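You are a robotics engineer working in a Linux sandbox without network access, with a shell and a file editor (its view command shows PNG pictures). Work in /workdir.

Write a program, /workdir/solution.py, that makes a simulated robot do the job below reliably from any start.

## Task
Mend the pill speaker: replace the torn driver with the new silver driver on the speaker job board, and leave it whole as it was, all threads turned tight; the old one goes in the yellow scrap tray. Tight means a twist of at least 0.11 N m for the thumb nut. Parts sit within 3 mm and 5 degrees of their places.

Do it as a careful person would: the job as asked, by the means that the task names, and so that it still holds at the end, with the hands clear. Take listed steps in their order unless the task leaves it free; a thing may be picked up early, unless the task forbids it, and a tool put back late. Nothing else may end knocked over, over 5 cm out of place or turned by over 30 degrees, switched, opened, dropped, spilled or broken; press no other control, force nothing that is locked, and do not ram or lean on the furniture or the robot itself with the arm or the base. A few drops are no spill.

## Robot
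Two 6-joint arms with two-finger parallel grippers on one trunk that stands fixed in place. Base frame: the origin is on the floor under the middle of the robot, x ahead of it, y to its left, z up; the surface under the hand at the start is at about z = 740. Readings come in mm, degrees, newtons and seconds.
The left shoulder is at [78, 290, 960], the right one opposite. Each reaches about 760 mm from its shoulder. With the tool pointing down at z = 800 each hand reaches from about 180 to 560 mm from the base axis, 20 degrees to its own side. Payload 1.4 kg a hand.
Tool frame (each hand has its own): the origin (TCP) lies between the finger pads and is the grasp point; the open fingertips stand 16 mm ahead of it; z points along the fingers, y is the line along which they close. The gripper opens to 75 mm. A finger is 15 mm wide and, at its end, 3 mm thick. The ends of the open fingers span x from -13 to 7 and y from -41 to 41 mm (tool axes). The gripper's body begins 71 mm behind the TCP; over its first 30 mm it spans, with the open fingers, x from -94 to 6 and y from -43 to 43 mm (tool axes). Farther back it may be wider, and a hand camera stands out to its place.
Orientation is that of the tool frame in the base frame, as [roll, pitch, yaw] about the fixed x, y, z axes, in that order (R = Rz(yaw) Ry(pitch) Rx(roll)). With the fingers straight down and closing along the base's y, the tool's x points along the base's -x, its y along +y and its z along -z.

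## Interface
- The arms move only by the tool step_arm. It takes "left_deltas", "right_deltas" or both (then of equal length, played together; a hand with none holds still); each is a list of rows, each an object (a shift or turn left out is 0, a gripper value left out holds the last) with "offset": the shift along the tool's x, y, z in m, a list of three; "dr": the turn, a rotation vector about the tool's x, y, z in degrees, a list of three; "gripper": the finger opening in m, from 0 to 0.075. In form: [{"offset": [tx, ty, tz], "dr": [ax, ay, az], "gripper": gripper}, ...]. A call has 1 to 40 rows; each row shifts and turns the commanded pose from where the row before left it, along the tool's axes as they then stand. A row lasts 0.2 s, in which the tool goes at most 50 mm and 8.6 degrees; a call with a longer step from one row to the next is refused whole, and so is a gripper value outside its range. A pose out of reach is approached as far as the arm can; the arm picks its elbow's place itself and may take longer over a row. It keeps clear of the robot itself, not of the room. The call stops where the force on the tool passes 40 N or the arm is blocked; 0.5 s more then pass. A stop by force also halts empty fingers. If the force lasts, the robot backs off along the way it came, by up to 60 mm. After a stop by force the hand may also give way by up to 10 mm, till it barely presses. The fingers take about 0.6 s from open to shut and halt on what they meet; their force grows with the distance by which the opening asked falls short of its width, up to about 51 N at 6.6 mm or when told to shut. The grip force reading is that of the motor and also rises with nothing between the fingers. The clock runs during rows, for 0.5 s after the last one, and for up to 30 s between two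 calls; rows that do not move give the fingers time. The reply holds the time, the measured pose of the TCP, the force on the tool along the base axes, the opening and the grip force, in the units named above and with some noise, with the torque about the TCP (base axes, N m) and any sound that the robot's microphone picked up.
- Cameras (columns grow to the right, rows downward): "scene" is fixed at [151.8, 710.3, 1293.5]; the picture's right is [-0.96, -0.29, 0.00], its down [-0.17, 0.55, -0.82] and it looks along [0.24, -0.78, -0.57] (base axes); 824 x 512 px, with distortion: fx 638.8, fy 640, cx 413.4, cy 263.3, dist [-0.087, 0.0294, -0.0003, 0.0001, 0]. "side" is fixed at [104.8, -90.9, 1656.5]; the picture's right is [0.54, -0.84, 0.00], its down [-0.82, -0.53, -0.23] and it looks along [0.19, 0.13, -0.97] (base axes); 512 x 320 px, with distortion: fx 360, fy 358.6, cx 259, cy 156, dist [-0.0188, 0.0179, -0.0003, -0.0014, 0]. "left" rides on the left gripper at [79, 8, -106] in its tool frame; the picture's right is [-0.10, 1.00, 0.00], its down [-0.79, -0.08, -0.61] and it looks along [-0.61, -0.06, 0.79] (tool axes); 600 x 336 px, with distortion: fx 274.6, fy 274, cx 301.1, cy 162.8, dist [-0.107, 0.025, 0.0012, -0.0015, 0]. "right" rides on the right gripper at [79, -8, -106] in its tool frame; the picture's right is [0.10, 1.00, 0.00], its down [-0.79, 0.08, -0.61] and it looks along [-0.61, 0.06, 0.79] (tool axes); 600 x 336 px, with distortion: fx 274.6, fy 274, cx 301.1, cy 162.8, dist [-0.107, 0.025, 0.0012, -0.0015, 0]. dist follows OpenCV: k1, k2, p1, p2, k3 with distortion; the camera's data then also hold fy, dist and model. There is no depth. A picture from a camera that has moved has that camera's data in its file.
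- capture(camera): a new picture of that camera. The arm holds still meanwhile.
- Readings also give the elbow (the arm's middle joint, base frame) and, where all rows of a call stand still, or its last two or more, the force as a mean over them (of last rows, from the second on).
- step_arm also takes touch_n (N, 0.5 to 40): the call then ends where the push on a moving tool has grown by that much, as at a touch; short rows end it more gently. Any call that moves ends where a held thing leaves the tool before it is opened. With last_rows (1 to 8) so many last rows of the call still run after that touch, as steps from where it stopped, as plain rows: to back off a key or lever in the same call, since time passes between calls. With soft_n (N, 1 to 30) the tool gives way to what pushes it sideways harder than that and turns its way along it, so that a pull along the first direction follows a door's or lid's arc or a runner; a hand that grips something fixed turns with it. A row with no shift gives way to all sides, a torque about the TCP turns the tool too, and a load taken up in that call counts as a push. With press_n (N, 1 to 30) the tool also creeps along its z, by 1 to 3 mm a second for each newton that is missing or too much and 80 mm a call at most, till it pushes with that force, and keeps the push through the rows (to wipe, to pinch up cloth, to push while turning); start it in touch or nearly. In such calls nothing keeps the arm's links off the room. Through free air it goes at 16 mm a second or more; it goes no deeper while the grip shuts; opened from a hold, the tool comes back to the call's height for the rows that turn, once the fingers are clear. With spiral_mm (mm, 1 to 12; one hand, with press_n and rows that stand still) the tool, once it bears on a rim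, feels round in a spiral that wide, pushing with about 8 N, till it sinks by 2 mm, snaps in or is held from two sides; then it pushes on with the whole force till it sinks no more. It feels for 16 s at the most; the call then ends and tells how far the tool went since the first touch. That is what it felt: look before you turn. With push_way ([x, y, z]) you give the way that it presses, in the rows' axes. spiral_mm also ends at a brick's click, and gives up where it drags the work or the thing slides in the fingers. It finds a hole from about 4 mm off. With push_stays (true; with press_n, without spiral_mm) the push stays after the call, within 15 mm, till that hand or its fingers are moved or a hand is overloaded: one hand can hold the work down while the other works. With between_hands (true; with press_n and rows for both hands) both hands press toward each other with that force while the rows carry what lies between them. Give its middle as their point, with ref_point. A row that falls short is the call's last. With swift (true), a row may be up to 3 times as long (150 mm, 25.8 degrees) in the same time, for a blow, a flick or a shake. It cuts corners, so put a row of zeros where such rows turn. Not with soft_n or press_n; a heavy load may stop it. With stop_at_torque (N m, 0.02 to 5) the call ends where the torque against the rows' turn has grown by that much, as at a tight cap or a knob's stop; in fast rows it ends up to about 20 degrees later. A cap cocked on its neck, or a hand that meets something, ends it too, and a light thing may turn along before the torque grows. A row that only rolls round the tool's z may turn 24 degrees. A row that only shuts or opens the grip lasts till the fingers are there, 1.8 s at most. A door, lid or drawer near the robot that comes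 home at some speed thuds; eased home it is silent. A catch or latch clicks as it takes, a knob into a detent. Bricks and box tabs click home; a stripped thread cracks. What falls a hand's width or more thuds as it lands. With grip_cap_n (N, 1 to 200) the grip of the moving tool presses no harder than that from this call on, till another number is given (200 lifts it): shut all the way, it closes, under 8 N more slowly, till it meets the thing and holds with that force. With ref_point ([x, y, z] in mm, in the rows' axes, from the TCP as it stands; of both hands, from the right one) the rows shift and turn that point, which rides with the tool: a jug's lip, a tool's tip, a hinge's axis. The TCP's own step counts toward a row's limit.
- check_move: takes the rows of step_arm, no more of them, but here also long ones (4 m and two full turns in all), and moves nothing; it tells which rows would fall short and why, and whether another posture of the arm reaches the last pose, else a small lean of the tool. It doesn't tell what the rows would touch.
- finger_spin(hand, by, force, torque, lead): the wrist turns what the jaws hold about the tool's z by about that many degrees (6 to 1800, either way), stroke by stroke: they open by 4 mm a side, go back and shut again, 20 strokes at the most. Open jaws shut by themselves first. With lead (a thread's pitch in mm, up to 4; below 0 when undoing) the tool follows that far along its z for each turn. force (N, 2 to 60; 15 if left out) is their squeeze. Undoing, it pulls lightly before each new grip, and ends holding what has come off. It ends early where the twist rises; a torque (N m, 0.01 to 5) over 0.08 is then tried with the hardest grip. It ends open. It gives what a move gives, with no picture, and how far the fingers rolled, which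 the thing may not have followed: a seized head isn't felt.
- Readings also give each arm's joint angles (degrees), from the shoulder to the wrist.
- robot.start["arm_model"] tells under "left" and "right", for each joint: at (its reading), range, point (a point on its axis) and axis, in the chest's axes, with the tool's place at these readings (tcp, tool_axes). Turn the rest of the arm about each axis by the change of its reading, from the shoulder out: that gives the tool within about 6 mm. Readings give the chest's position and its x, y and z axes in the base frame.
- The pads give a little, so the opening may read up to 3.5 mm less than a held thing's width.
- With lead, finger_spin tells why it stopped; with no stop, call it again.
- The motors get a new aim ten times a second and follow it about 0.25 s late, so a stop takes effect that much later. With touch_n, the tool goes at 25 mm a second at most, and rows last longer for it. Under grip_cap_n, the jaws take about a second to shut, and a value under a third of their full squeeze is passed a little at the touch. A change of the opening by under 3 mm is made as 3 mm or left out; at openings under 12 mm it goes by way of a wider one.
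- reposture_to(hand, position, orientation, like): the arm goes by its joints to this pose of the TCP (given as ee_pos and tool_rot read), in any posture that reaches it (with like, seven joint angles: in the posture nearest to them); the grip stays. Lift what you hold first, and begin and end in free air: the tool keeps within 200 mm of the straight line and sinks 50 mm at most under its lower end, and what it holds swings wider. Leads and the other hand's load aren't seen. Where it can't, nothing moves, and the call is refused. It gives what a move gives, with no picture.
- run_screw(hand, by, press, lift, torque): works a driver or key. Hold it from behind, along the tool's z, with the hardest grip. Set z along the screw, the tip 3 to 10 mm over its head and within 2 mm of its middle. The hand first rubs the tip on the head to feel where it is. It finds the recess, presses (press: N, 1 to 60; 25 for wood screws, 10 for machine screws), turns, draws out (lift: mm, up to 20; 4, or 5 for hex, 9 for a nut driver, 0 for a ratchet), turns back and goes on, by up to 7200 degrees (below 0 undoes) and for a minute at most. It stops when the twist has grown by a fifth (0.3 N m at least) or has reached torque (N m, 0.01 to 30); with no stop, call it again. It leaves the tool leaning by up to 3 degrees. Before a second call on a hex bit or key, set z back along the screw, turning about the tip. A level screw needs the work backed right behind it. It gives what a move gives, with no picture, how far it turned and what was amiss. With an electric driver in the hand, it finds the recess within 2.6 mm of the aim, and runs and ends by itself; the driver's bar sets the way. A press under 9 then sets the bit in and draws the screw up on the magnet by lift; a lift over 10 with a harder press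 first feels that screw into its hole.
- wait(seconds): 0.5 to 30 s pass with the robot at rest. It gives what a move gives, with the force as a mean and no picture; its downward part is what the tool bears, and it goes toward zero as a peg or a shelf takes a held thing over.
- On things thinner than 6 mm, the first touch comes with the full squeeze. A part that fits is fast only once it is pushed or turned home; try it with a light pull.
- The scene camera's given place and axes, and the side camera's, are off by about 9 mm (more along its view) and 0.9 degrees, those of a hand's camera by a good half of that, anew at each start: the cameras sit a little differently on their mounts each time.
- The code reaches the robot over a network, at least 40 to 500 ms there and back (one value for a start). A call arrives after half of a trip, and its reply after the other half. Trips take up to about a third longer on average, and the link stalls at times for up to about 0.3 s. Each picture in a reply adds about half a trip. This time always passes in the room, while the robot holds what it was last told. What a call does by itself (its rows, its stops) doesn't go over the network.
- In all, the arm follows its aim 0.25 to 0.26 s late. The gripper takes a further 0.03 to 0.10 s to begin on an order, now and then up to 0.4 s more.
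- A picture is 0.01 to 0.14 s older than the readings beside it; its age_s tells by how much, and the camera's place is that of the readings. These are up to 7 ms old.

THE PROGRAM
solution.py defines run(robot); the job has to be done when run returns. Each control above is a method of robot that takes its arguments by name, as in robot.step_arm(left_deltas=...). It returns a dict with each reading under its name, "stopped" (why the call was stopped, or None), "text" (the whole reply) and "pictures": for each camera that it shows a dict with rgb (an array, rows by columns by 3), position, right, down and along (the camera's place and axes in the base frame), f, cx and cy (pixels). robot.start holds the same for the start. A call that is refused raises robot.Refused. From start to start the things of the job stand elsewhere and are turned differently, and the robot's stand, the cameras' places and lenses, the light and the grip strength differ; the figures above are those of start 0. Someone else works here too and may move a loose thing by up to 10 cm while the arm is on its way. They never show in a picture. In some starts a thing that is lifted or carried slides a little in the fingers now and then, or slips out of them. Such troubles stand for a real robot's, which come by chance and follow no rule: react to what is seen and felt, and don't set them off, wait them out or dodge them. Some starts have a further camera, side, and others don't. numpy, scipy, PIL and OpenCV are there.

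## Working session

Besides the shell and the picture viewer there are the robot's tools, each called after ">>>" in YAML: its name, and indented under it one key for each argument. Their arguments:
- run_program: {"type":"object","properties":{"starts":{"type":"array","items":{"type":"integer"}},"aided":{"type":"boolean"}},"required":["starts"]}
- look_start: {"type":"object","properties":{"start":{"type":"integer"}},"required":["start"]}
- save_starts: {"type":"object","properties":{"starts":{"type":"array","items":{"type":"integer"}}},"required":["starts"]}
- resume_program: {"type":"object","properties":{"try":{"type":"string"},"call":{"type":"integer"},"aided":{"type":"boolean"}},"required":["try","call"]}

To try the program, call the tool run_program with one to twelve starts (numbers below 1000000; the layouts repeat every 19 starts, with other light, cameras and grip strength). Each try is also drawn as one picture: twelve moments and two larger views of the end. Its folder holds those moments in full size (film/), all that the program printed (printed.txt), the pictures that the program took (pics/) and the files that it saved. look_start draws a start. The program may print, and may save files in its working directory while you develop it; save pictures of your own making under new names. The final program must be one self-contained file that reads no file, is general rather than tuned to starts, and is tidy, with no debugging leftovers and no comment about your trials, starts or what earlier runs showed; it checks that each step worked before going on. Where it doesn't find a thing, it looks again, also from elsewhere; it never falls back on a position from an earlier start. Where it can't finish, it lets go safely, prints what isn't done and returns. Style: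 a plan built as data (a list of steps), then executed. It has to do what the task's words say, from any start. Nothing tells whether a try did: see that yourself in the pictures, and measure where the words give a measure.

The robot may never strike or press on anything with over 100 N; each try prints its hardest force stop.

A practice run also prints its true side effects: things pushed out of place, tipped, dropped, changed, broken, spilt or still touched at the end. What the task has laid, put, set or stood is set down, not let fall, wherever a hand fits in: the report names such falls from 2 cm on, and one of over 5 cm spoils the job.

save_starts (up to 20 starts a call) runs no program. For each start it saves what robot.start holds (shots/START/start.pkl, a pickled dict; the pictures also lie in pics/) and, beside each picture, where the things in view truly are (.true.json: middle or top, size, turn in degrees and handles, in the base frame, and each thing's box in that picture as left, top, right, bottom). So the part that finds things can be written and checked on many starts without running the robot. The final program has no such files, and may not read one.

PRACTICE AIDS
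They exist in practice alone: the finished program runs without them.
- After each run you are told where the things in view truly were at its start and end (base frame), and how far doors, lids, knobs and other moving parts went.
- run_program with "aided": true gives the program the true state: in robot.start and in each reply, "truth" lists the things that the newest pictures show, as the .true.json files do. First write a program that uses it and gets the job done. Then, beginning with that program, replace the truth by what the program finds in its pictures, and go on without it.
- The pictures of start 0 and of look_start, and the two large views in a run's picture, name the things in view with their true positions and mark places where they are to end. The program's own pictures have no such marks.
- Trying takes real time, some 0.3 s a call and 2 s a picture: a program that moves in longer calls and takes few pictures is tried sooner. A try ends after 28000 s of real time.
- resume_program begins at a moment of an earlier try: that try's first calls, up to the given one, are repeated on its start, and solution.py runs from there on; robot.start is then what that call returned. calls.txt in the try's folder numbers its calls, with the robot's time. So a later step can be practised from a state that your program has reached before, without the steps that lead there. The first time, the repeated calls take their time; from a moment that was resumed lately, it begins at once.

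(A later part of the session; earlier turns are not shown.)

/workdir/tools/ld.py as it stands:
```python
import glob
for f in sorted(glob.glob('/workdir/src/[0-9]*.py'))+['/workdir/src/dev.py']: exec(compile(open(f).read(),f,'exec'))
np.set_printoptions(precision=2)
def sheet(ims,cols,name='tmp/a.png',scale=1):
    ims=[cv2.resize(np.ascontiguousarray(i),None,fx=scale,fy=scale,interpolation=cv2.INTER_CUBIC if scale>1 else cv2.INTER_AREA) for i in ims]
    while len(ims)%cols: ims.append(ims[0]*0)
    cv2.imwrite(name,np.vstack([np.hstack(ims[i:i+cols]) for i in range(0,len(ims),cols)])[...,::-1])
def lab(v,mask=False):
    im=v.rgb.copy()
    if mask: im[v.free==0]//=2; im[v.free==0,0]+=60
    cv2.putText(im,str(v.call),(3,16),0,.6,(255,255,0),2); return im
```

```bash
cd /workdir && cat src/30_arm.py src/40_parts.py
```

```text
# ---------------------------------------------------------------- arms

FRICTION = np.array([0.22, 1.25, 0.78, 0.58, 0.65, 0.6])    # degrees a joint trails its aim, as a rule
DROOP = np.array([0, -0.22, -0.17, 0, 0, 0])                # degrees its aim leads it either way
STIFFNESS = np.radians([80, 80, 80, 10, 10, 10])            # N m per degree
POSTURE = np.array([0, 30, 75, 72, 90, 0.0])
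STILL, UP = {"offset": [0, 0, 0]}, np.array([0, 0, 1.0])
WRIST = np.array([-44, 0, -190.0])                          # in the tool frame
PLAY = np.array([0.17, 0.04, 0.02, 0.03, 0.06, 0.03])       # degrees a link trails its motor


def tool_reading(reply, side):
    return pose_of(reply[side + "_ee_pos"],
                   Rotation.from_euler("xyz", reply[side + "_tool_rot"], degrees=True).as_matrix())


def camera_reading(picture):
    axes = np.array([picture["right"], picture["down"], picture["along"]]).T
    return pose_of(picture["position"], Rotation.from_matrix(axes).as_matrix())


class Arm:
    """One arm: its readings, its calibration, and moves that allow for its soft joints."""

    def __init__(self, robot, side):
        start = robot.start
        self.robot, self.side, self.sign = robot, side, 1 if side == "left" else -1
        self.chain = Chain(start["arm_model"][side], pose_of(start["chest position"], np.array(start["chest axes"]).T))
        self.set_errors(np.zeros((3, 6)))
        self.mount = self.given_mount = inv(tool_reading(start, side)) @ camera_reading(start["pictures"][side])
        self.load, self.droop, self.friction = np.zeros(3), DROOP, FRICTION
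        self.other = self.part = None
        self.unsure = self.learned = self.parked = False
        self.note(start)
        self.aim = self.former_aim = self.joints

    def note(self, reply):
        joints = np.array(reply[self.side + "_joint angles"])[Chain.USED]
        self.joints = self.chain.inverse(tool_reading(reply, self.side), joints)[0]
        if reply.get("stopped"):
            self.aim, self.unsure = self.joints, True
        self.width = reply[self.side + "_width"]
        self.twist = reply[self.side + "_moment"][2]

    def call(self, control, **arguments):
        reply = control(**arguments)
        self.note(reply)
        self.other.note(reply)
        return reply

    # -- where the links truly are

    def set_errors(self, errors):
        """Rows, each in units of its likely size: the joints' offsets, their sag, the tool's shift and the base's tilt."""
        self.errors = errors
        middle = at(400, 0, 800)
        self.base = middle @ nudged(np.eye(4), errors[2] * [0, 0, 0, 0.7, 0.7, 0.7]) @ inv(middle)

    def leverage(self, joints):
        """Per joint: how much more the wrist's weight bears on it than usual, and its turn per mm of the tool."""
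        pose, slope = self.chain.forward(joints)
        back = np.swapaxes(slope, -1, -2)
        lever = pose[..., None, :3, :3] @ np.array([-44, 0, -110.0])
        weight = np.degrees(back[..., 2]) + np.cross(back[..., 3:], lever)[..., 2]
        return weight / 100 + [0, 4, 2.6, 0, 0, 0], np.linalg.solve(back @ slope + 1e-4 * np.eye(6), back[..., :3])

    def links(self, joints, leverage=None):
        """The links' true angles at some readings. The shift fades as the arm stretches."""
        strain, turns = self.leverage(joints) if leverage is None else leverage
        shift = turns @ (self.errors[2, :3] * 20)
        shift /= np.maximum(1, norm(shift, axis=-1, keepdims=True) / 12)
        return joints + self.errors[0] * [0.6, 0.7, 0.7, 3, 1.5, 3] + self.errors[1] * strain * 0.3 + shift

    def trail(self):
        return PLAY * np.clip((self.aim - self.joints) / 0.3, -1, 1)

    @property
    def pose(self):
        return self.base @ self.chain.forward(self.links(self.joints) - self.trail())[0]

    def solve(self, poses, start=None):
        """Joint readings at which the tool truly stands at the poses, and the degrees left to the limits."""
        if start is None:
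            start = np.broadcast_to(POSTURE, poses.shape[:-2] + (6,)).copy()
            bearing = self.bearing(poses @ np.r_[WRIST, 1])
            start[..., 0] = bearing * self.chain.axes[0, 2]
            start[..., 5] = wrapped(bearing - heading_of(poses)) * self.chain.axes[0, 2]
        links, miss = self.chain.inverse(inv(self.base) @ poses, start)
        joints = links
        for _ in range(2 if len(poses) > 200 else 5):
            joints = joints + links - self.links(joints)
        room = np.minimum(joints - self.chain.low, self.chain.high - joints)
        room[..., 2] = np.minimum(joints, links)[..., 2] - 17      # the elbow is to stay bent
        return joints, np.where(miss < 0.5, room.min(-1), -90)

    # -- moving

    def balance(self, joints, force):
        """The aim at which the tool, at these joints, gives a force (N), and how far friction lets the aim be off it."""
        strain = self.leverage(joints)[0] * [0, 1, 0, 0, 0, 0]
        bend = np.degrees(np.divide(force, 1000) @ self.chain.forward(joints)[1][..., :3, :]) / STIFFNESS
        return joints + self.droop + 0.09 * strain + bend, np.maximum(0.1, self.friction - 0.37 * strain)

    def rows(self, aims, grip=None, swift=False):
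        """Rows for step_arm that take the aim through these joint values."""
        rows, poses = [], self.chain.forward(np.vstack([self.aim, aims]))[0]
        for before, after in zip(poses, poses[1:]):
            whole = gap(before, after)
            parts = int(max(norm(whole[:3]) / 48, norm(whole[3:]) / 8.3) / (3 if swift else 1)) + 1
            for part in range(parts):
                axes = nudged(before, whole * part / parts)[:3, :3]
                rows.append({"offset": (whole[:3] @ axes / parts / 1000).tolist(),
                             "dr": (whole[3:] @ axes / parts).tolist()})
        if grip is not None:
            rows[0]["gripper"] = grip / 1000
        self.former_aim, self.aim, self.parked = self.aim, aims[-1], False
        return rows

    def lead(self, poses):
        """Aims that take the tool through the poses, ahead of its friction and its load."""
        joints, room = self.solve(np.array(poses))
        if room[0] < -60:
            joints[0], room[0] = self.joints, 0
        met = np.nonzero(room > -60)[0]
        joints = np.array([np.interp(np.arange(len(poses)), met, column[met]) for column in joints.T]).T
        astray = (self.base @ self.chain.forward(self.links(joints))[0] - poses)[:, :3, 3]
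        if room[-1] < -5 or astray[:, 2].min() < -15 or norm(astray, axis=1).max() > 80:
            raise Trouble(f"the {self.side} arm can't reach {poses[-1][:3, 3].round()}")
        middle, friction = self.balance(self.joints, np.zeros(3))
        way, ways, reached = np.clip((self.aim - middle) / friction, -1, 1), [], joints[0]
        for target in joints[1:]:
            moves = abs(target - reached) > 0.04
            way, reached = np.where(moves, np.sign(target - reached), way), np.where(moves, target, reached)
            ways.append(way)
        self.way = np.where(abs(joints[-1] - joints[max(-3, -len(joints))]) > 0.4, way, 0)
        middle, friction = self.balance(joints, self.load)
        return np.clip(middle + np.array(ways[:1] + ways) * (friction + PLAY), self.chain.low + 0.5, self.chain.high - 0.5)

    def bearing(self, point):
        way = np.asarray(point)[..., :2] - self.chain.points[0, :2]
        return np.degrees(np.arctan2(way[..., 1], way[..., 0]))

    def line(self, start, end, speed):
        """Poses after start up to end, so many mm apart, turning the way that the wrist can."""
        first, last = (self.bearing(pose[:3, 3]) + wrapped(heading_of(pose) - self.bearing(pose[:3, 3]))
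                       for pose in (start, end))
        rest = gap(start, nudged(end, np.r_[0, 0, 0, 0, 0, first - last]))
        count = int(max(norm(rest[:3]) / speed, (norm(rest[3:]) + abs(last - first)) / min(7, speed / 3))) + 1
        return [nudged(nudged(start, rest * share), np.r_[0, 0, 0, 0, 0, (last - first) * share])
                for share in np.arange(1, count + 1) / count]

    def path(self, goals, speed):
        poses = [self.pose]
        for goal in goals:
            poses += self.line(poses[-1], goal, speed)
        return self.lead(poses)

    def send(self, rows, rest=1, again=True, **options):
        """Play rows; returns whether a torque ended them. If the arm balks at the first, it is led up to them anew."""
        rows = rows + [STILL] * rest
        for first in range(0, len(rows), 40):
            reply = self.call(self.robot.step_arm, **{self.side + "_deltas": rows[first:first + 40]}, **options)
            if again and not first and "(row 1: the arm can't take" in reply["text"] and not reply["stopped"]:
                start, end = self.former_aim, self.aim
                self.reset()
                lead_in, self.aim = self.rows(np.array([(self.aim + start) / 2, start])), end
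                return self.send(lead_in + rows, 0, again=False, **options)
            if reply["stopped"]:
                if "stop_at_torque" in options and "torque" in reply["stopped"]:
                    return True
                raise Trouble(f"the {self.side} arm {reply['stopped'].split(';')[0]}")
        if abs(self.aim - self.joints)[[0, 5]].max() > 12:
            self.aim, self.unsure = self.joints, True
            raise Trouble(f"the {self.side} arm fell short of its rows")
        return False

    def reset(self):
        """Tell the arm to stand where it is, so that its aim is known again."""
        pose, joints = self.chain.forward(self.joints)[0], self.joints
        try:
            self.call(self.robot.reposture_to, hand=self.side, position=pose[:3, 3].tolist(),
                      orientation=Rotation.from_matrix(pose[:3, :3]).as_euler("xyz", degrees=True).tolist(),
                      like=np.insert(joints, 2, 0).tolist())
            self.aim, self.unsure = joints, False
        except self.robot.Refused:
            self.send(self.pushing(joints, self.load), again=False)

    def move(self, *goals, speed=35, grip=None, rest=1, free=True):
        """Go through the goals; in free air, learn from the end how far the joints trail."""
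        self.send(self.rows(self.path(goals, speed), grip), rest)
        if free and rest and self.followed(goals[-1]):
            middle, friction = self.balance(self.joints, self.load)
            surprise = 0.1 * np.clip(self.aim - middle - self.way * friction, -0.5, 0.5)
            self.droop, self.friction = self.droop + surprise * abs(self.way), self.friction + surprise * self.way

    def followed(self, goal, again=True):
        """Whether the joints are near their aim. If not, and the goal is close, it is tried once more."""
        middle, friction = self.balance(self.joints, self.load)
        if (abs(self.aim - middle) - friction).max() < 2:
            return True
        self.reset()
        if norm(gap(goal, self.pose)[:3]) > (25 if again else 8):
            raise Blocked(f"the {self.side} arm is held back")
        if again:
            self.send(self.rows(self.path([goal], 8)))
            self.followed(goal, again=False)
        return False

    def approach(self, goal, tolerance, drop):
        """Come onto a pose with every joint running as it will for a drop from there, and trim till the pose is met."""
        target, below = self.solve(np.array([goal, raised(goal, -drop)]))[0]
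        way = np.where(below - target < -0.2, -1, 1)
        run = way * np.maximum(abs(below - target) * 12 / drop, [0.6, 0.6, 0.6, 1, 1, 1])
        middle, friction = self.balance(target, self.load)
        ahead, trim = way * (friction + PLAY), 0
        for attempt in range(6):
            back = middle - run - ahead
            self.send(self.rows(np.array([(self.aim + back) / 2, back, back]
                                         + [middle + ahead + trim - run * share for share in (0.75, 0.5, 0.25, 0)])))
            if not self.followed(goal):
                continue
            miss = gap(goal, self.pose)
            if max(norm(miss[:2]), abs(miss[2]) / 3, 1.5 * norm(miss[3:])) < tolerance * (1 + attempt / 8):
                break
            trim = np.clip(trim + (1 if attempt == 0 else 0.6) * (target - self.joints + self.trail()), -1, 1)

    def onward(self, drop, speed=3):
        """Go on straight down, keeping each joint's lead."""
        start = self.pose
        joints = self.solve(np.array([start] + self.line(start, raised(start, -drop), speed)))[0]
        self.send(self.rows(self.aim + joints[1:] - joints[0]))

    def drawn_in(self, poses):
        """The poses, each moved as far toward the shoulder as the arm's reach calls for."""
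        inward = self.chain.points[0, :2] - poses[:, :2, 3]
        shifts = np.multiply.outer([0, 6, 12, 20, 32, 48, 70], inward / norm(inward, axis=1, keepdims=True))
        options = at(shifts[..., 0], shifts[..., 1]) @ poses
        return options[(self.solve(options)[1] > 0).argmax(0), np.arange(len(poses))]

    def rise(self, height, speed=8, **options):
        self.move(*self.drawn_in(raised(self.pose, [height])), speed=speed, **options)

    def pushing(self, joints, force):
        """Rows that make the tool, held at these joints, push with a force."""
        return self.rows(self.aim + np.outer([0.25, 0.5, 0.75, 1], self.balance(joints, force)[0] - self.aim))

    def grip(self, width, force=200):
        self.former_aim = self.aim
        self.send([{"gripper": width / 1000}], rest=0, grip_cap_n=force)

    # -- looking

    def look(self):
        """A picture of the hand's camera, with the gripper masked out."""
        picture = self.robot.capture(camera=self.side)["pictures"][self.side]
        self.joints = self.chain.inverse(camera_reading(picture) @ inv(self.given_mount), self.joints)[0]
        tool = self.pose
        view = View(picture, tool @ self.mount)
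        view.tool, view.joints, view.trail, view.arm = tool, self.joints, self.trail(), self.side
        outline = np.vstack([FINGER, [[5, 0, -50], [5, 30, -62], [-55, 25, -62]]]) + [0, self.width / 2, 0]
        for side in (1, -1):
            view.hide(placed(tool, outline[:7] * [1, side, 1]))
            view.hide(placed(tool, outline[[0, 1, 6, 7, 8, 9, 10]] * [1, side, 1]))
        view.free[258:, 100:500] = 0
        return view


# ---------------------------------------------------------------- the parts
# A part's frame has its origin in the middle of its underside, and x along its length.

GRILLE_TOP = BOARD + 60
STUD_X, DRIVER_X, STUD_TOP = 92.8, 47.8, 54.7
DARK, PALE = np.ones(3) / 3, -np.ones(3) / 3
BRASS, BLUE, GREEN = np.array([-0.6, -0.2, 0.8]), np.array([1, 0, -1.0]), np.array([1, -1, 0.0])

HOLES, STUDS = (DRIVER_X, -DRIVER_X), (STUD_X, -STUD_X)

NUT_EDGES = [Edge(np.vstack([disc(10.2, 0), disc(10.2, 10)]), BRASS)]
DRIVER_EDGES = [Edge(np.vstack([disc(19, 23), disc(18.3, 24.3), disc(16.7, 25)]), DARK), Edge(slab(46, 46, 4.5, 23))] + [
    Edge(disc(1.7, 23, x, y), DARK) for x in (-18, 18) for y in (-18, 18)]
GASKET_EDGES = [Edge(np.vstack([slab(212, 50, 25, 0), slab(212, 50, 25, 5)]), BLUE)] + [
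    Edge(disc(19.8, z, x), -BLUE, side) for x in HOLES for z, side in ((0, -1), (5, 1))]
PLATE_EDGES = [Edge(slab(212, 50, 25, 4)), Edge(slab(212, 50, 25, 0), None, 1), Edge(slab(30, 12, 0.5, 13))] + [
    Edge(disc(19.8, z, x), None, side) for x in HOLES for z, side in ((0, -1), (4, 0))] + [Edge(disc(3, 4, x)) for x in STUDS]
UNDER_PLATE_EDGES = [Edge(slab(212, 50, 25, 35.7), BLUE, 1)] + [Edge(disc(19.8, 35.7, x), -BLUE, -1) for x in HOLES]
TRAY_EDGES = [Edge(np.vstack([slab(100, 85, 8, 0), slab(100, 85, 8, 20)]), BRASS)]
CIRCUIT_EDGES = [Edge(slab(34, 38.5, 0.5, 27.3), GREEN)]


def shifted(edges, pose):
    return [Edge(placed(pose, edge.solid), edge.colour, edge.side) for edge in edges]


def stud_edges(low, colour):
    return [Edge(np.vstack([disc(2.5, low, x), disc(2.5, STUD_TOP - 1.2, x), disc(1.4, STUD_TOP, x)]), colour)
            for x in STUDS]


class Part:
    """A thing of the job: its shape, how it is gripped, and where it is now."""

    def __init__(self, name, size, edges=None, across=0, tips=0, headings=(), back=0, force=30, weight=0.0,
                 seat=None, entry=0, slack=0):
        self.name, self.size, self.edges, self.weight = name, size, edges, weight
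        self.across, self.force = across, force     # the width that the fingers grip, and how hard
        self.tips, self.headings, self.back = tips, headings, back      # where the fingertips go, and which ways round
        self.seat, self.entry = seat, entry         # its place in the housing, and the height at which it is free of it
        self.slack = slack                          # it has gone in if it is no higher than this over its place
        self.seated, self.seen = seat is not None, name == "speaker"     # seen: from close by
        self.pose = self.held = self.spot = None    # when loose; in the tool frame when held; the spot kept for it
        self.sag = 0.0                              # when held, an end may hang so much lower than is known
        self.long, self.round = size[0] > 2 * size[1], size[0] < 30
        self.swing = 0 if self.round else 45 if size[0] == size[1] else 90     # a wider turn shows nothing new
        self.opening, self.hover = min(75, across + 22), max(40, size[2] - tips + 18)

    def grasp(self, heading, lean=0, along=0):
        return at(along, yaw=heading) @ hand_at(-self.back, 0, self.tips + 4 + abs(lean) / 12, 0, lean) @ at(z=-12)

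    def handles(self):
        """All that it can be gripped by at need: the heading, the place along it, and the width there."""
        if self.round:
            return [(heading, 0, self.across) for heading in range(0, 360, 24)]
        places = (0, 35, -35, 70, -70) if self.headings == (0, 180) else (0,)
        bridge = [(90, 0, 55), (270, 0, 55)] if self.name == "gasket" else []
        return [(heading, along, self.across) for heading in self.headings for along in places] + bridge

    def hull(self):
        length, width, height = self.size
        radius = width / 2 if self.long or self.round else 4
        return np.vstack([slab(length, width, radius, 0), slab(length, width, radius, height)])

    def spine(self):
        """Points and a radius, whose circles cover the ground that the part takes."""
        length, width, _ = self.size
        along = np.linspace(-1, 1, 7) * (length - width) / 2 if self.long else [0]
        return np.outer(along, [1, 0, 0]), width / 2 if self.long or self.round else 0.65 * width


class Nut(Part):
    """A thumb nut, and what is learned while it is turned."""

    def __init__(self, name, x):
        super().__init__(name, (20.4, 20.4, 10), NUT_EDGES, 20, 0, (0, 90, 180, 270), seat=at(x, 0, 45), entry=10,
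                         slack=1.3)
        self.rise = 0.0     # how far up its stud it is
        self.begin(at())

    def begin(self, pose):
        """Keep where the nut is to stay, and start anew on how far a stroke drags it and how a back swing lands."""
        self.home, self.walk, self.landing = pose[:2, 3], np.zeros(2), np.array([0, 0, 2.0])


def make_parts():
    along, across, square = (0, 180), (90, 270), (0, 90, 180, 270)
    driver = dict(size=(46, 46, 25), edges=DRIVER_EDGES, across=46, tips=16, headings=square, weight=0.5,
                  entry=15, slack=7)
    parts = [
        Part("speaker", (230, 58, 60), None, 58, 3, along, force=60, weight=6),
        Part("grille", (230, 58, 38), None, 58, 12, along, back=20, force=60, weight=1, seat=at(z=22), entry=24,
             slack=12),
        Nut("first nut", STUD_X),
        Nut("second nut", -STUD_X),
        Part("plate", (212, 50, 13), PLATE_EDGES, 30, 5, across, weight=0.5, seat=at(z=40.7), entry=14, slack=2.5),
        Part("gasket", (212, 50, 5), GASKET_EDGES, 50, -0.5, along, seat=at(z=35.7), entry=19, slack=4.5),
        Part("good driver", seat=at(-DRIVER_X, 0, 13.6), **driver),
        Part("torn driver", seat=at(DRIVER_X, 0, 13.6), **driver),
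        Part("new driver", **driver),
        Part("tray", (100, 85, 20), TRAY_EDGES)]
    return {part.name: part for part in parts}
```

```bash
cd /workdir && cat src/52_eyes.py; cat tools/t51.py; cat exp/e36.py
```

```text
# ---------------------------------------------------------------- looking

OVERVIEWS = ((265, 300, 0, -5), (370, 300, 0, 0), (360, 130, 0, 5), (265, 110, 0, -5), (290, 30, -50, 15))
LEVEL = (3, 3, 1.2, 0.4, 0.4, 1.5)      # how far a thing that stands on the board may be off, along and about its axes
# swing off the arm's bearing, lean, distance, and the place along the grille
VIEWPOINTS = ((0, 10, 190, 0), (-50, 0, 170, 25), (-80, 15, 190, -25), (-30, 26, 170, 0), (25, -5, 170, -25),
              (80, 0, 175, 20), (55, 22, 200, 0), (-100, -5, 180, 0), (100, -5, 180, 0))


def viewpoint(target, heading, lean, distance):
    """The tool pose whose camera sees the target above the fingers, from that distance."""
    pose, angle = hand_at(heading=heading, lean=lean), np.radians(np.clip(46 - lean, 13, 22))
    sight = [79, 0, -106] + distance * np.array([-np.sin(angle), 0, np.cos(angle)])
    return at(*(np.asarray(target) - pose[:3, :3] @ sight)) @ pose


def leanings(view, pose):
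    """A driver's pose, tipped every way about its flange, as far as the camera would still see its face."""
    top = pose @ at(z=23)
    sight = view.pose[:3, 3] - top[:3, 3]
    tops = [nudged(top, tilt * np.array([0, 0, 0, np.cos(way), np.sin(way), 0]))
            for tilt in (18, 36, 54) for way in np.linspace(0, 2 * np.pi, 4 + tilt // 4, endpoint=False)]
    return [top @ at(z=-23) for top in tops if top[:3, 2] @ sight > 0.55 * norm(sight)]


def perches(seat):
    """The poses of a flat part that lies on top of one stud or of both, instead of in its seat."""
    height = STUD_TOP - seat[2, 3]
    slant = np.degrees(height / (2 * STUD_X))
    return np.array([nudged(seat, np.array([0, 0, rise, 0, pitch, 0]))
                     for rise, pitch in ((height / 2, slant), (height / 2, -slant), (height, 0))])


def best_of(finds, count):
    return sorted(finds, key=lambda find: -find[1])[:count]


def dark_patches(colours):
    grey = np.nan_to_num(colours[..., 0], nan=-1)
    return (ndi.grey_closing(grey, 45) - grey > 0.3) & (abs(colours[..., 1]) < 0.2) & (abs(colours[..., 2]) < 0.06)


class Eyes(Bench):
    """Calibration, and finding things in the pictures of the hands' cameras."""

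    def learn_camera(self, arm):
        """Find where the camera sits on its hand, from the fingers' outlines against the room."""
        for attempt in range(3):
            shots = []
            for width in (35, 75):
                views = []
                for k in (0, 1) if width == 35 else (1, 0):
                    arm.move(hand_at(360, arm.sign * (220 + 40 * k), 1080 + 20 * k,
                                     arm.sign * (5 + 10 * k - 20 * attempt), 62 + 6 * k + 8 * attempt),
                             speed=45, grip=width, rest=3)
                    views.append(arm.look())
                views[0].log = np.maximum(views[0].log, views[1].log)
                shots.append((views[0], arm.width))
            mount, agree = fit_mount(shots, arm.mount)
            if agree > 0.75:
                arm.mount = mount
                return
        raise Trouble(f"the {arm.side} camera doesn't show its fingers clearly")

    def calibrate(self):
        """Fit the joints' errors and the speaker's places to all sightings of the grille; returns the worst miss."""
        groups = [(arm, [np.array(column) for column in zip(*[s[1:] for s in self.sightings if s[0] == arm.side])])
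                  for arm in self.arms]
        groups = [(arm, columns, arm.leverage(columns[0])) for arm, columns in groups if columns]
        count = 18 * len(groups)

        def misses(values):
            x, y, yaw = values[count:].reshape(-1, 3).T
            result, priors, tops = [], [values[:count]], at(x, y, GRILLE_TOP, yaw)
            for (arm, columns, leverage), errors in zip(groups, values[:count].reshape(-1, 3, 6)):
                joints, trail, stand, seen, weight = columns
                arm.set_errors(errors)
                tools = arm.base @ arm.chain.forward(arm.links(joints, leverage) - trail)[0]
                result.append((weight @ gap(seen, inv(tools @ arm.mount) @ tops[stand])[..., None]).ravel())
                usual = arm.chain.forward(np.array([POSTURE, arm.links(POSTURE)]))[0][:, :, 3]
                priors.append((arm.base @ usual[1] - usual[0])[:3] / 2.5)
            return np.concatenate(result + priors)

        start = np.concatenate([arm.errors.ravel() for arm, _, _ in groups] + self.stands)
        values = least_squares(misses, start, loss="soft_l1", f_scale=3, x_scale="jac", max_nfev=20).x
        self.stands = list(values[count:].reshape(-1, 3))
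        x, y, yaw = self.stands[-1]
        self.speaker.pose = at(x, y, BOARD, yaw)
        return abs(misses(values)[:6 * len(self.sightings)]).max()

    def sight(self, arm, stand):
        """Look at the grille, and take what is seen into the calibration; stand numbers the speaker's place."""
        view = arm.look()
        found = sight_grille(view, levelled(self.speaker.pose, GRILLE_TOP))
        if found is None:
            return False
        top, weight = found
        if stand == len(self.stands):
            self.stands.append(np.r_[top[:2, 3], yaw_of(top)])
        self.sightings.append((arm.side, view.joints, view.trail, stand, inv(view.pose) @ top, weight))
        if self.calibrate() > 15:
            raise Trouble("the speaker has been moved")
        return True

    def vantage(self, arm, target, heading, lean=0, distance=190):
        """Go where the camera sees a point, leaning more and turning less if need be; returns whether the arm could."""
        swing = wrapped(heading - arm.bearing(target))
        poses = np.array([viewpoint(target, heading - less * swing, more, distance)
                          for less in (0, 0.4, 0.7) for more in range(lean, 43, 8)])
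        poses = raised(poses, (GRILLE_TOP + 45 - poses[:, 2, 3]).clip(0))
        good = self.reach(arm, poses, self.blocks()) > 6
        if good.any():
            self.travel(arm, poses[good.argmax()], grip=75)
        return good.any()

    def learn_arms(self, *rounds):
        """Look at the grille from several sides while it stands still; each round is an arm and its viewpoints."""
        kept, errors, stand = list(self.sightings), [arm.errors for arm in self.arms], len(self.stands)
        try:
            for arm, viewpoints in rounds:
                seen = 0
                for swing, lean, distance, along in viewpoints:
                    top = self.speaker.pose @ at(z=GRILLE_TOP - BOARD)
                    target = placed(top, [along, 0, 0])
                    heading = arm.bearing(target) + arm.sign * swing
                    if abs(wrapped(heading - yaw_of(top), 180)) < 45:
                        target = placed(at(*top[:3, 3], heading), [-35, 0, 0])
                    seen += self.vantage(arm, target, heading, lean, distance) and self.sight(arm, stand)
                if seen < (1 if arm.learned else 2):
                    raise Trouble(f"the {arm.side} camera doesn't find the grille")
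        except Trouble:
            self.sightings, self.stands = kept, self.stands[:stand]
            for arm, old in zip(self.arms, errors):
                arm.set_errors(old)
            raise
        for arm, _ in rounds:
            arm.learned = True

    def overview(self, arm, hidden=()):
        """Pictures of the arm's side of the bench, with some parts masked out."""
        views = []
        for x, y, heading, lean in OVERVIEWS:
            self.travel(arm, hand_at(x, arm.sign * y, 955, arm.sign * heading, lean), grip=75)
            views.append(arm.look())
            for part in hidden:
                views[-1].hide(placed(part.pose, part.hull()), 3)
        return views

    def nearest(self, pose, arms):
        return sorted(arms, key=lambda arm: norm(pose[:2, 3] - arm.chain.points[0, :2]))

    def find_speaker(self):
        """Find the long dark thing with the grille's holes, and calibrate the arm that is nearer to it."""
        for scout in self.arms:
            for pose, length, _ in blobs(dark_patches(fused(self.overview(scout), 35)), 8000, 9)[:2]:
                arm, self.speaker.pose = self.nearest(pose, self.arms)[0], pose
                for swing in (0, 40, -40) if length > 150 else ():
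                    if self.vantage(arm, raised(pose, 60)[:3, 3], arm.bearing(pose[:3, 3]) + swing, 10, 220):
                        found = self.match(arm.look(), self.speaker, pose)
                        if found is not None:
                            self.speaker.pose = found
                            return self.learn_arms((arm, VIEWPOINTS))
        raise Trouble("the speaker isn't to be found")

    def find_board(self, grey):
        """The board is the large grey patch, which what stands on it may cut into pieces."""
        known = self.board is not None and self.inside(map_points()) > 15
        pieces = patches(grey | known, 25000, 5)
        for group in [*combinations(pieces, 1), *combinations(pieces, 2)]:
            pose, length, width = rectangle(np.vstack(group))
            if 620 < length < 700 and 230 < width < 360:
                break
        else:
            if self.board is None:
                raise Trouble("the job board isn't to be found")
            return
        self.board = pose @ at(yaw=-90), np.array([width, length]) / 2
        self.surroundings = [(self.board[0] @ at(x, y), half, BOARD + 35) for x, y, half in (
            (width / 2 + 118, 0, (100, 600)), (0, length / 2 + 118, (400, 100)), (0, -length / 2 - 118, (400, 100)))]

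    def survey(self):
        """Find the board, the tray, the new driver and whatever else stands on the board."""
        known, new = [part for part in self.loose() if part.seen], self.parts["new driver"]
        views = [view for arm in self.arms if arm.learned for view in self.overview(arm, known)]
        bright, warm, green = np.moveaxis(fused(views), -1, 0)
        self.find_board((abs(warm) < 0.2) & (abs(green) < 0.06) & (bright < 0.6))
        inner = self.inside(map_points()) > 9
        yellow = (warm > 0.85) | ndi.binary_closing((warm > 0.85) & inner, iterations=12)
        coloured = ((abs(warm) > 0.25) | (abs(green) > 0.08)) & ~ndi.binary_dilation(yellow, iterations=3)
        self.clutter = [(pose, (length / 2, width / 2), BOARD + 18) for pose, length, width in blobs(coloured & inner, 1500, 5)]
        if not self.locate(views, self.tray, blobs(yellow & inner, 3000)) and self.tray.pose is None:
            raise Trouble("the tray isn't to be found")
        if not (new.seen or self.locate(views, new, self.cones(views))):
            views += [view for arm in self.arms if not arm.learned for view in self.overview(arm, known)]
            if not self.locate(views, new, self.cones(views)):
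                raise Trouble("the new driver isn't to be found")

    def cones(self, views):
        """The small dark blobs on the board, in either arm's map."""
        inner = self.inside(map_points()) > 9
        maps = [fused([view for view in views if view.arm == side], 22) for side in sorted({view.arm for view in views})]
        return [blob for colours in maps for blob in blobs(dark_patches(colours) & inner, 350)[:6] if blob[1] < 80]

    def inside(self, points):
        """How far points are inside the board's rim."""
        pose, half = self.board
        return (half - abs((points[..., :2] - pose[:2, 3]) @ pose[:2, :2])).min(-1)

    @staticmethod
    def locate(views, part, guesses):
        """Find a part's shape at one of some blobs of the map, in the pictures that show most of it; returns whether it did."""
        best = 0.12, None
        for guess, _, _ in guesses:
            guess = levelled(guess, BOARD)
            corners = placed(guess, part.hull())
            for view in sorted(views, key=lambda view: norm(view.pose[:3, 3] - guess[:3, 3])
                               / (view.shows(view.pixels(corners)).mean() + 0.01) ** 3)[:2]:
                pose, score = seek_shape(view, guess, part.edges, 25, part.swing)
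                pose, agree = fit_shape(view, pose, part.edges, (3, 3, 1.5, 0.4, 0.4, 3), 5)
                best = max(best, (score * agree, pose), key=lambda found: found[0])
        if best[1] is not None:
            part.pose = levelled(best[1], BOARD)
        return best[1] is not None

    def edges(self, part):
        """What shows of a part; of the open speaker, with the parts that are in it now."""
        if part is not self.speaker:
            return part.edges
        inside = {name: shifted(part.edges, part.seat) for name, part in self.parts.items() if part.seated and part.edges}
        if "plate" in inside:
            return inside["plate"] + UNDER_PLATE_EDGES + ([] if len(inside) > 4 else stud_edges(45, None))
        if "gasket" in inside:
            return inside["gasket"] + stud_edges(41, PALE)
        return sum(inside.values(), CIRCUIT_EDGES + stud_edges(37, PALE))

    def shows_holes(self, part):
        return part is self.grille or part is self.speaker and self.grille.seated

    def match(self, view, part, guess, spread=LEVEL, span=12, others=(), reach=3):
        """The part's pose in a picture, close to a guess or to one of some other poses, or None."""
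        if self.shows_holes(part):
            top = at(z=part.size[2])
            found = sight_grille(view, guess @ top)
            return None if found is None else found[0] @ inv(top)
        edges = self.edges(part)
        rough = best_of([seek_shape(view, pose, edges, span, min(5, part.swing)) for pose in (guess, *others)], 2)
        pose, agree, _ = max(((*fit_shape(view, pose, edges, spread, reach), score) for pose, score in rough),
                             key=lambda find: find[1] * find[2])
        return pose if agree > 0.4 else None

    def sees(self, view, part):
        """Take a part's place from a picture, if that shows it about where it was."""
        pose = self.match(view, part, levelled(part.pose, BOARD) if part in (self.speaker, self.tray) else part.pose)
        if pose is None or norm(gap(part.pose, pose)[:2]) > 20:
            return False
        part.pose, part.seen = pose, part is not self.tray
        return True

    def see(self, view, part):
        if not self.sees(view, part):
            raise Trouble(f"the {part.name} isn't where it was")

    def visit(self, arm, part):
        """Go and see a part from above, if need be from several sides and with the other arm."""
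        top = placed(part.pose, [0, 0, part.size[2]])
        if not any(self.vantage(scout, top, scout.bearing(top) + swing, 0, 170) and self.sees(scout.look(), part)
                   for scout in (arm, arm.other) if scout.learned for swing in (0, 40, -40, 80, -80)):
            raise Trouble(f"the {part.name} isn't where it was")

    def spot_in(self, view, part, last):
        """The part's pose in a picture, anywhere round a place and also on top of other things, or None."""
        for other in self.parts.values():
            alike = np.allclose(other.size[:2], part.size[:2]) or part.round and other is self.tray
            if alike and other is not part and not (other.seated and other.long):
                view.hide(placed(self.where(other), other.hull()), 5)
        if self.shows_holes(part):
            return self.match(view, part, levelled(last, BOARD))
        edges = self.edges(part)
        level = [seek_shape(view, levelled(last, BOARD + height), edges, 130, part.swing)
                 for height in ((0,) if part is self.speaker else (0, 14, 28, 42))]
        tipped = [seek_shape(view, guess, edges, 20, part.swing) for pose, _ in best_of(level, 2)
                  for guess in leanings(view, pose)] if "driver" in part.name else []
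        finds = [(None, 0.45 if part.round else 0.22)]
        for guesses, spread, reach, odds in ((level[:1], LEVEL, 5, 1), (level[1:], (3, 3, 6, 5, 5, 3), 8, 0.85),
                                             (best_of(tipped, 4), (3, 3, 10, 10, 10, 4), 5, 0.75)):
            for guess, score in guesses:
                pose, agree = fit_shape(view, guess, edges, spread, reach)
                finds.append((pose, odds * score * agree))
        return best_of(finds, 1)[0][0]

    def search(self, part):
        """Look for a part from several sides till two finds agree; the place where it was last counts as one."""
        finds = [part.pose]
        for arm in self.nearest(part.pose, [arm for arm in self.arms if arm.learned]):
            for swing, ahead in ((0, 0), (50, -30), (-50, -30), (0, 70), (90, -70), (-90, -70), (0, -70)):
                heading = arm.bearing(part.pose[:3, 3]) + swing
                target = placed(at(*part.pose[:2, 3], BOARD + part.size[2], heading), [ahead - 25, 0, 0])
                pose = self.spot_in(arm.look(), part, part.pose) if self.vantage(arm, target, heading, 0, 230) else None
                if pose is not None:
                    if any(norm(gap(find, pose)[:3]) < 8 and tilt_of(inv(find) @ pose) < 10 for find in finds):
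                        part.pose, part.seen = pose, True
                        return True
                    finds.append(pose)
        return False

    def see_held(self, arm, fresh=False):
        """Measure how the hand holds its part; returns the picture, with that part masked out, and if it showed."""
        view, part = arm.look(), arm.part
        pose, tilts = view.tool @ part.held, np.where(abs(part.held[1, :2]) > 0.7, 0.6 if fresh else 3, 1)
        if part.round:
            spread, span = ((3, 3, 0.3, 0.3, 0.3, 0), 8) if fresh else ((0.4, 0.4, 3, 0.3, 0.3, 0), 0)
        else:
            spread, span = (3, 3, 2, *tilts, 1.5), 8 if fresh else 3
        slides = {} if fresh else {"others": raised(pose, [3, -3, -6, -9]), "reach": 5}
        found = None if part is self.speaker else self.match(view, part, pose, spread, span, **slides)
        if found is not None:
            part.held = inv(view.tool) @ found
        view.hide(placed(view.tool @ part.held, part.hull()), 4)
        return view, found is not None

    def sits(self, part):
        """Whether a loose part, as it was last seen, lies in its seat."""
        miss = inv(levelled(self.speaker.pose, BOARD) @ part.seat) @ part.pose
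        return (abs(miss[:3, 3]) < [7, 7, 4]).all() and tilt_of(miss) < 5 and abs(wrapped(yaw_of(miss), 2 * part.swing)) < 5

    def tell_drivers_apart(self):
        """The torn driver has a brown flange, the good one a silver one."""
        arm, drivers = self.worker, [self.parts["good driver"], self.parts["torn driver"]]
        flange = np.array([[x * a, y * b, 23] for x, y in ((20, 13), (13, 20)) for a in (1, -1) for b in (1, -1)])
        middle = placed(self.speaker.pose, [0, 0, 35])
        for heading in wrapped(yaw_of(self.speaker.pose) + 90, 180) + np.array([0, 30, -30, 60, -60]):
            if self.vantage(arm, middle, heading, 0, 170):
                view = arm.look()
                self.see(view, self.speaker)
                spots = view.pixels(np.array([placed(self.where(part), flange) for part in drivers]))
                warmth = np.median(view.sample(view.log, spots) @ BLUE, axis=1)
                if view.shows(spots).all() and abs(warmth[0] - warmth[1]) > 0.1:
                    if warmth[0] > warmth[1]:
                        drivers[0].seat, drivers[1].seat = drivers[1].seat, drivers[0].seat
                    self.parts["new driver"].seat = drivers[1].seat
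                    return
        raise Trouble("the torn driver can't be told from the good one")
# pre-insertion views of gasket -> tmp/pre.pkl
exec(open('tools/ld.py').read())
import os,re
out=[]
for d in sorted(glob.glob('runs/07[2-9]_*')):
    if not os.path.exists(d+'/views.pkl'): continue
    F=load(d+'/fits.pkl'); M=load(d+'/moves.pkl'); vs=None
    for i,f in enumerate(F):
        if f['name'] in('gasket','plate') and i>1 and F[i-1]['name']=='speaker' and F[i-2]['name']==f['name'] and F[i-2]['call']==F[i-1]['call']:
            vs=vs or {v.call:v for v in views(d[5:])}
            nxt=[m for m in M if m['call']==f['call']+1]
            if nxt and 'onward' in nxt[0]['who']:
                out.append((d[5:],F[i-2],F[i-1],f,vs[F[i-1]['call']],vs[f['call']],vs[f['call']].tool[2,3]-nxt[0]['pose'][2,3]))
dump(out,'tmp/pre.pkl')
_ins = Hands.insert
def ins(self, arm, seat, entry):
    _ins(self, arm, seat, entry)
    g = self.speaker.pose @ seat @ inv(arm.part.held)
    arm.load[2] = 0
    s = self.speaker.pose @ at(*BIAS, 0) @ seat @ inv(arm.part.held)
    arm.move(raised(g, 6), raised(s, 6), speed=3, free=False)
    arm.load[2] = -1
    arm.move(s, speed=3, free=False)
    arm.look(); log('BEFORE RUB', BIAS, gap(g, arm.pose)); tr(self.robot, 'gasket', 'housing')
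Hands.insert = ins
def run(robot):
    global BIAS
    b = wake_any(robot, '075*', 's12'); g = b.parts['gasket']
    for BIAS in ((0, 3), (0, -3), (3, 0), (-3, 0), (2, 2), (-2, -2)):
        try: b.fit(g)
        except Trouble as t: b.regroup()
        g.seated = False
    finish()
```

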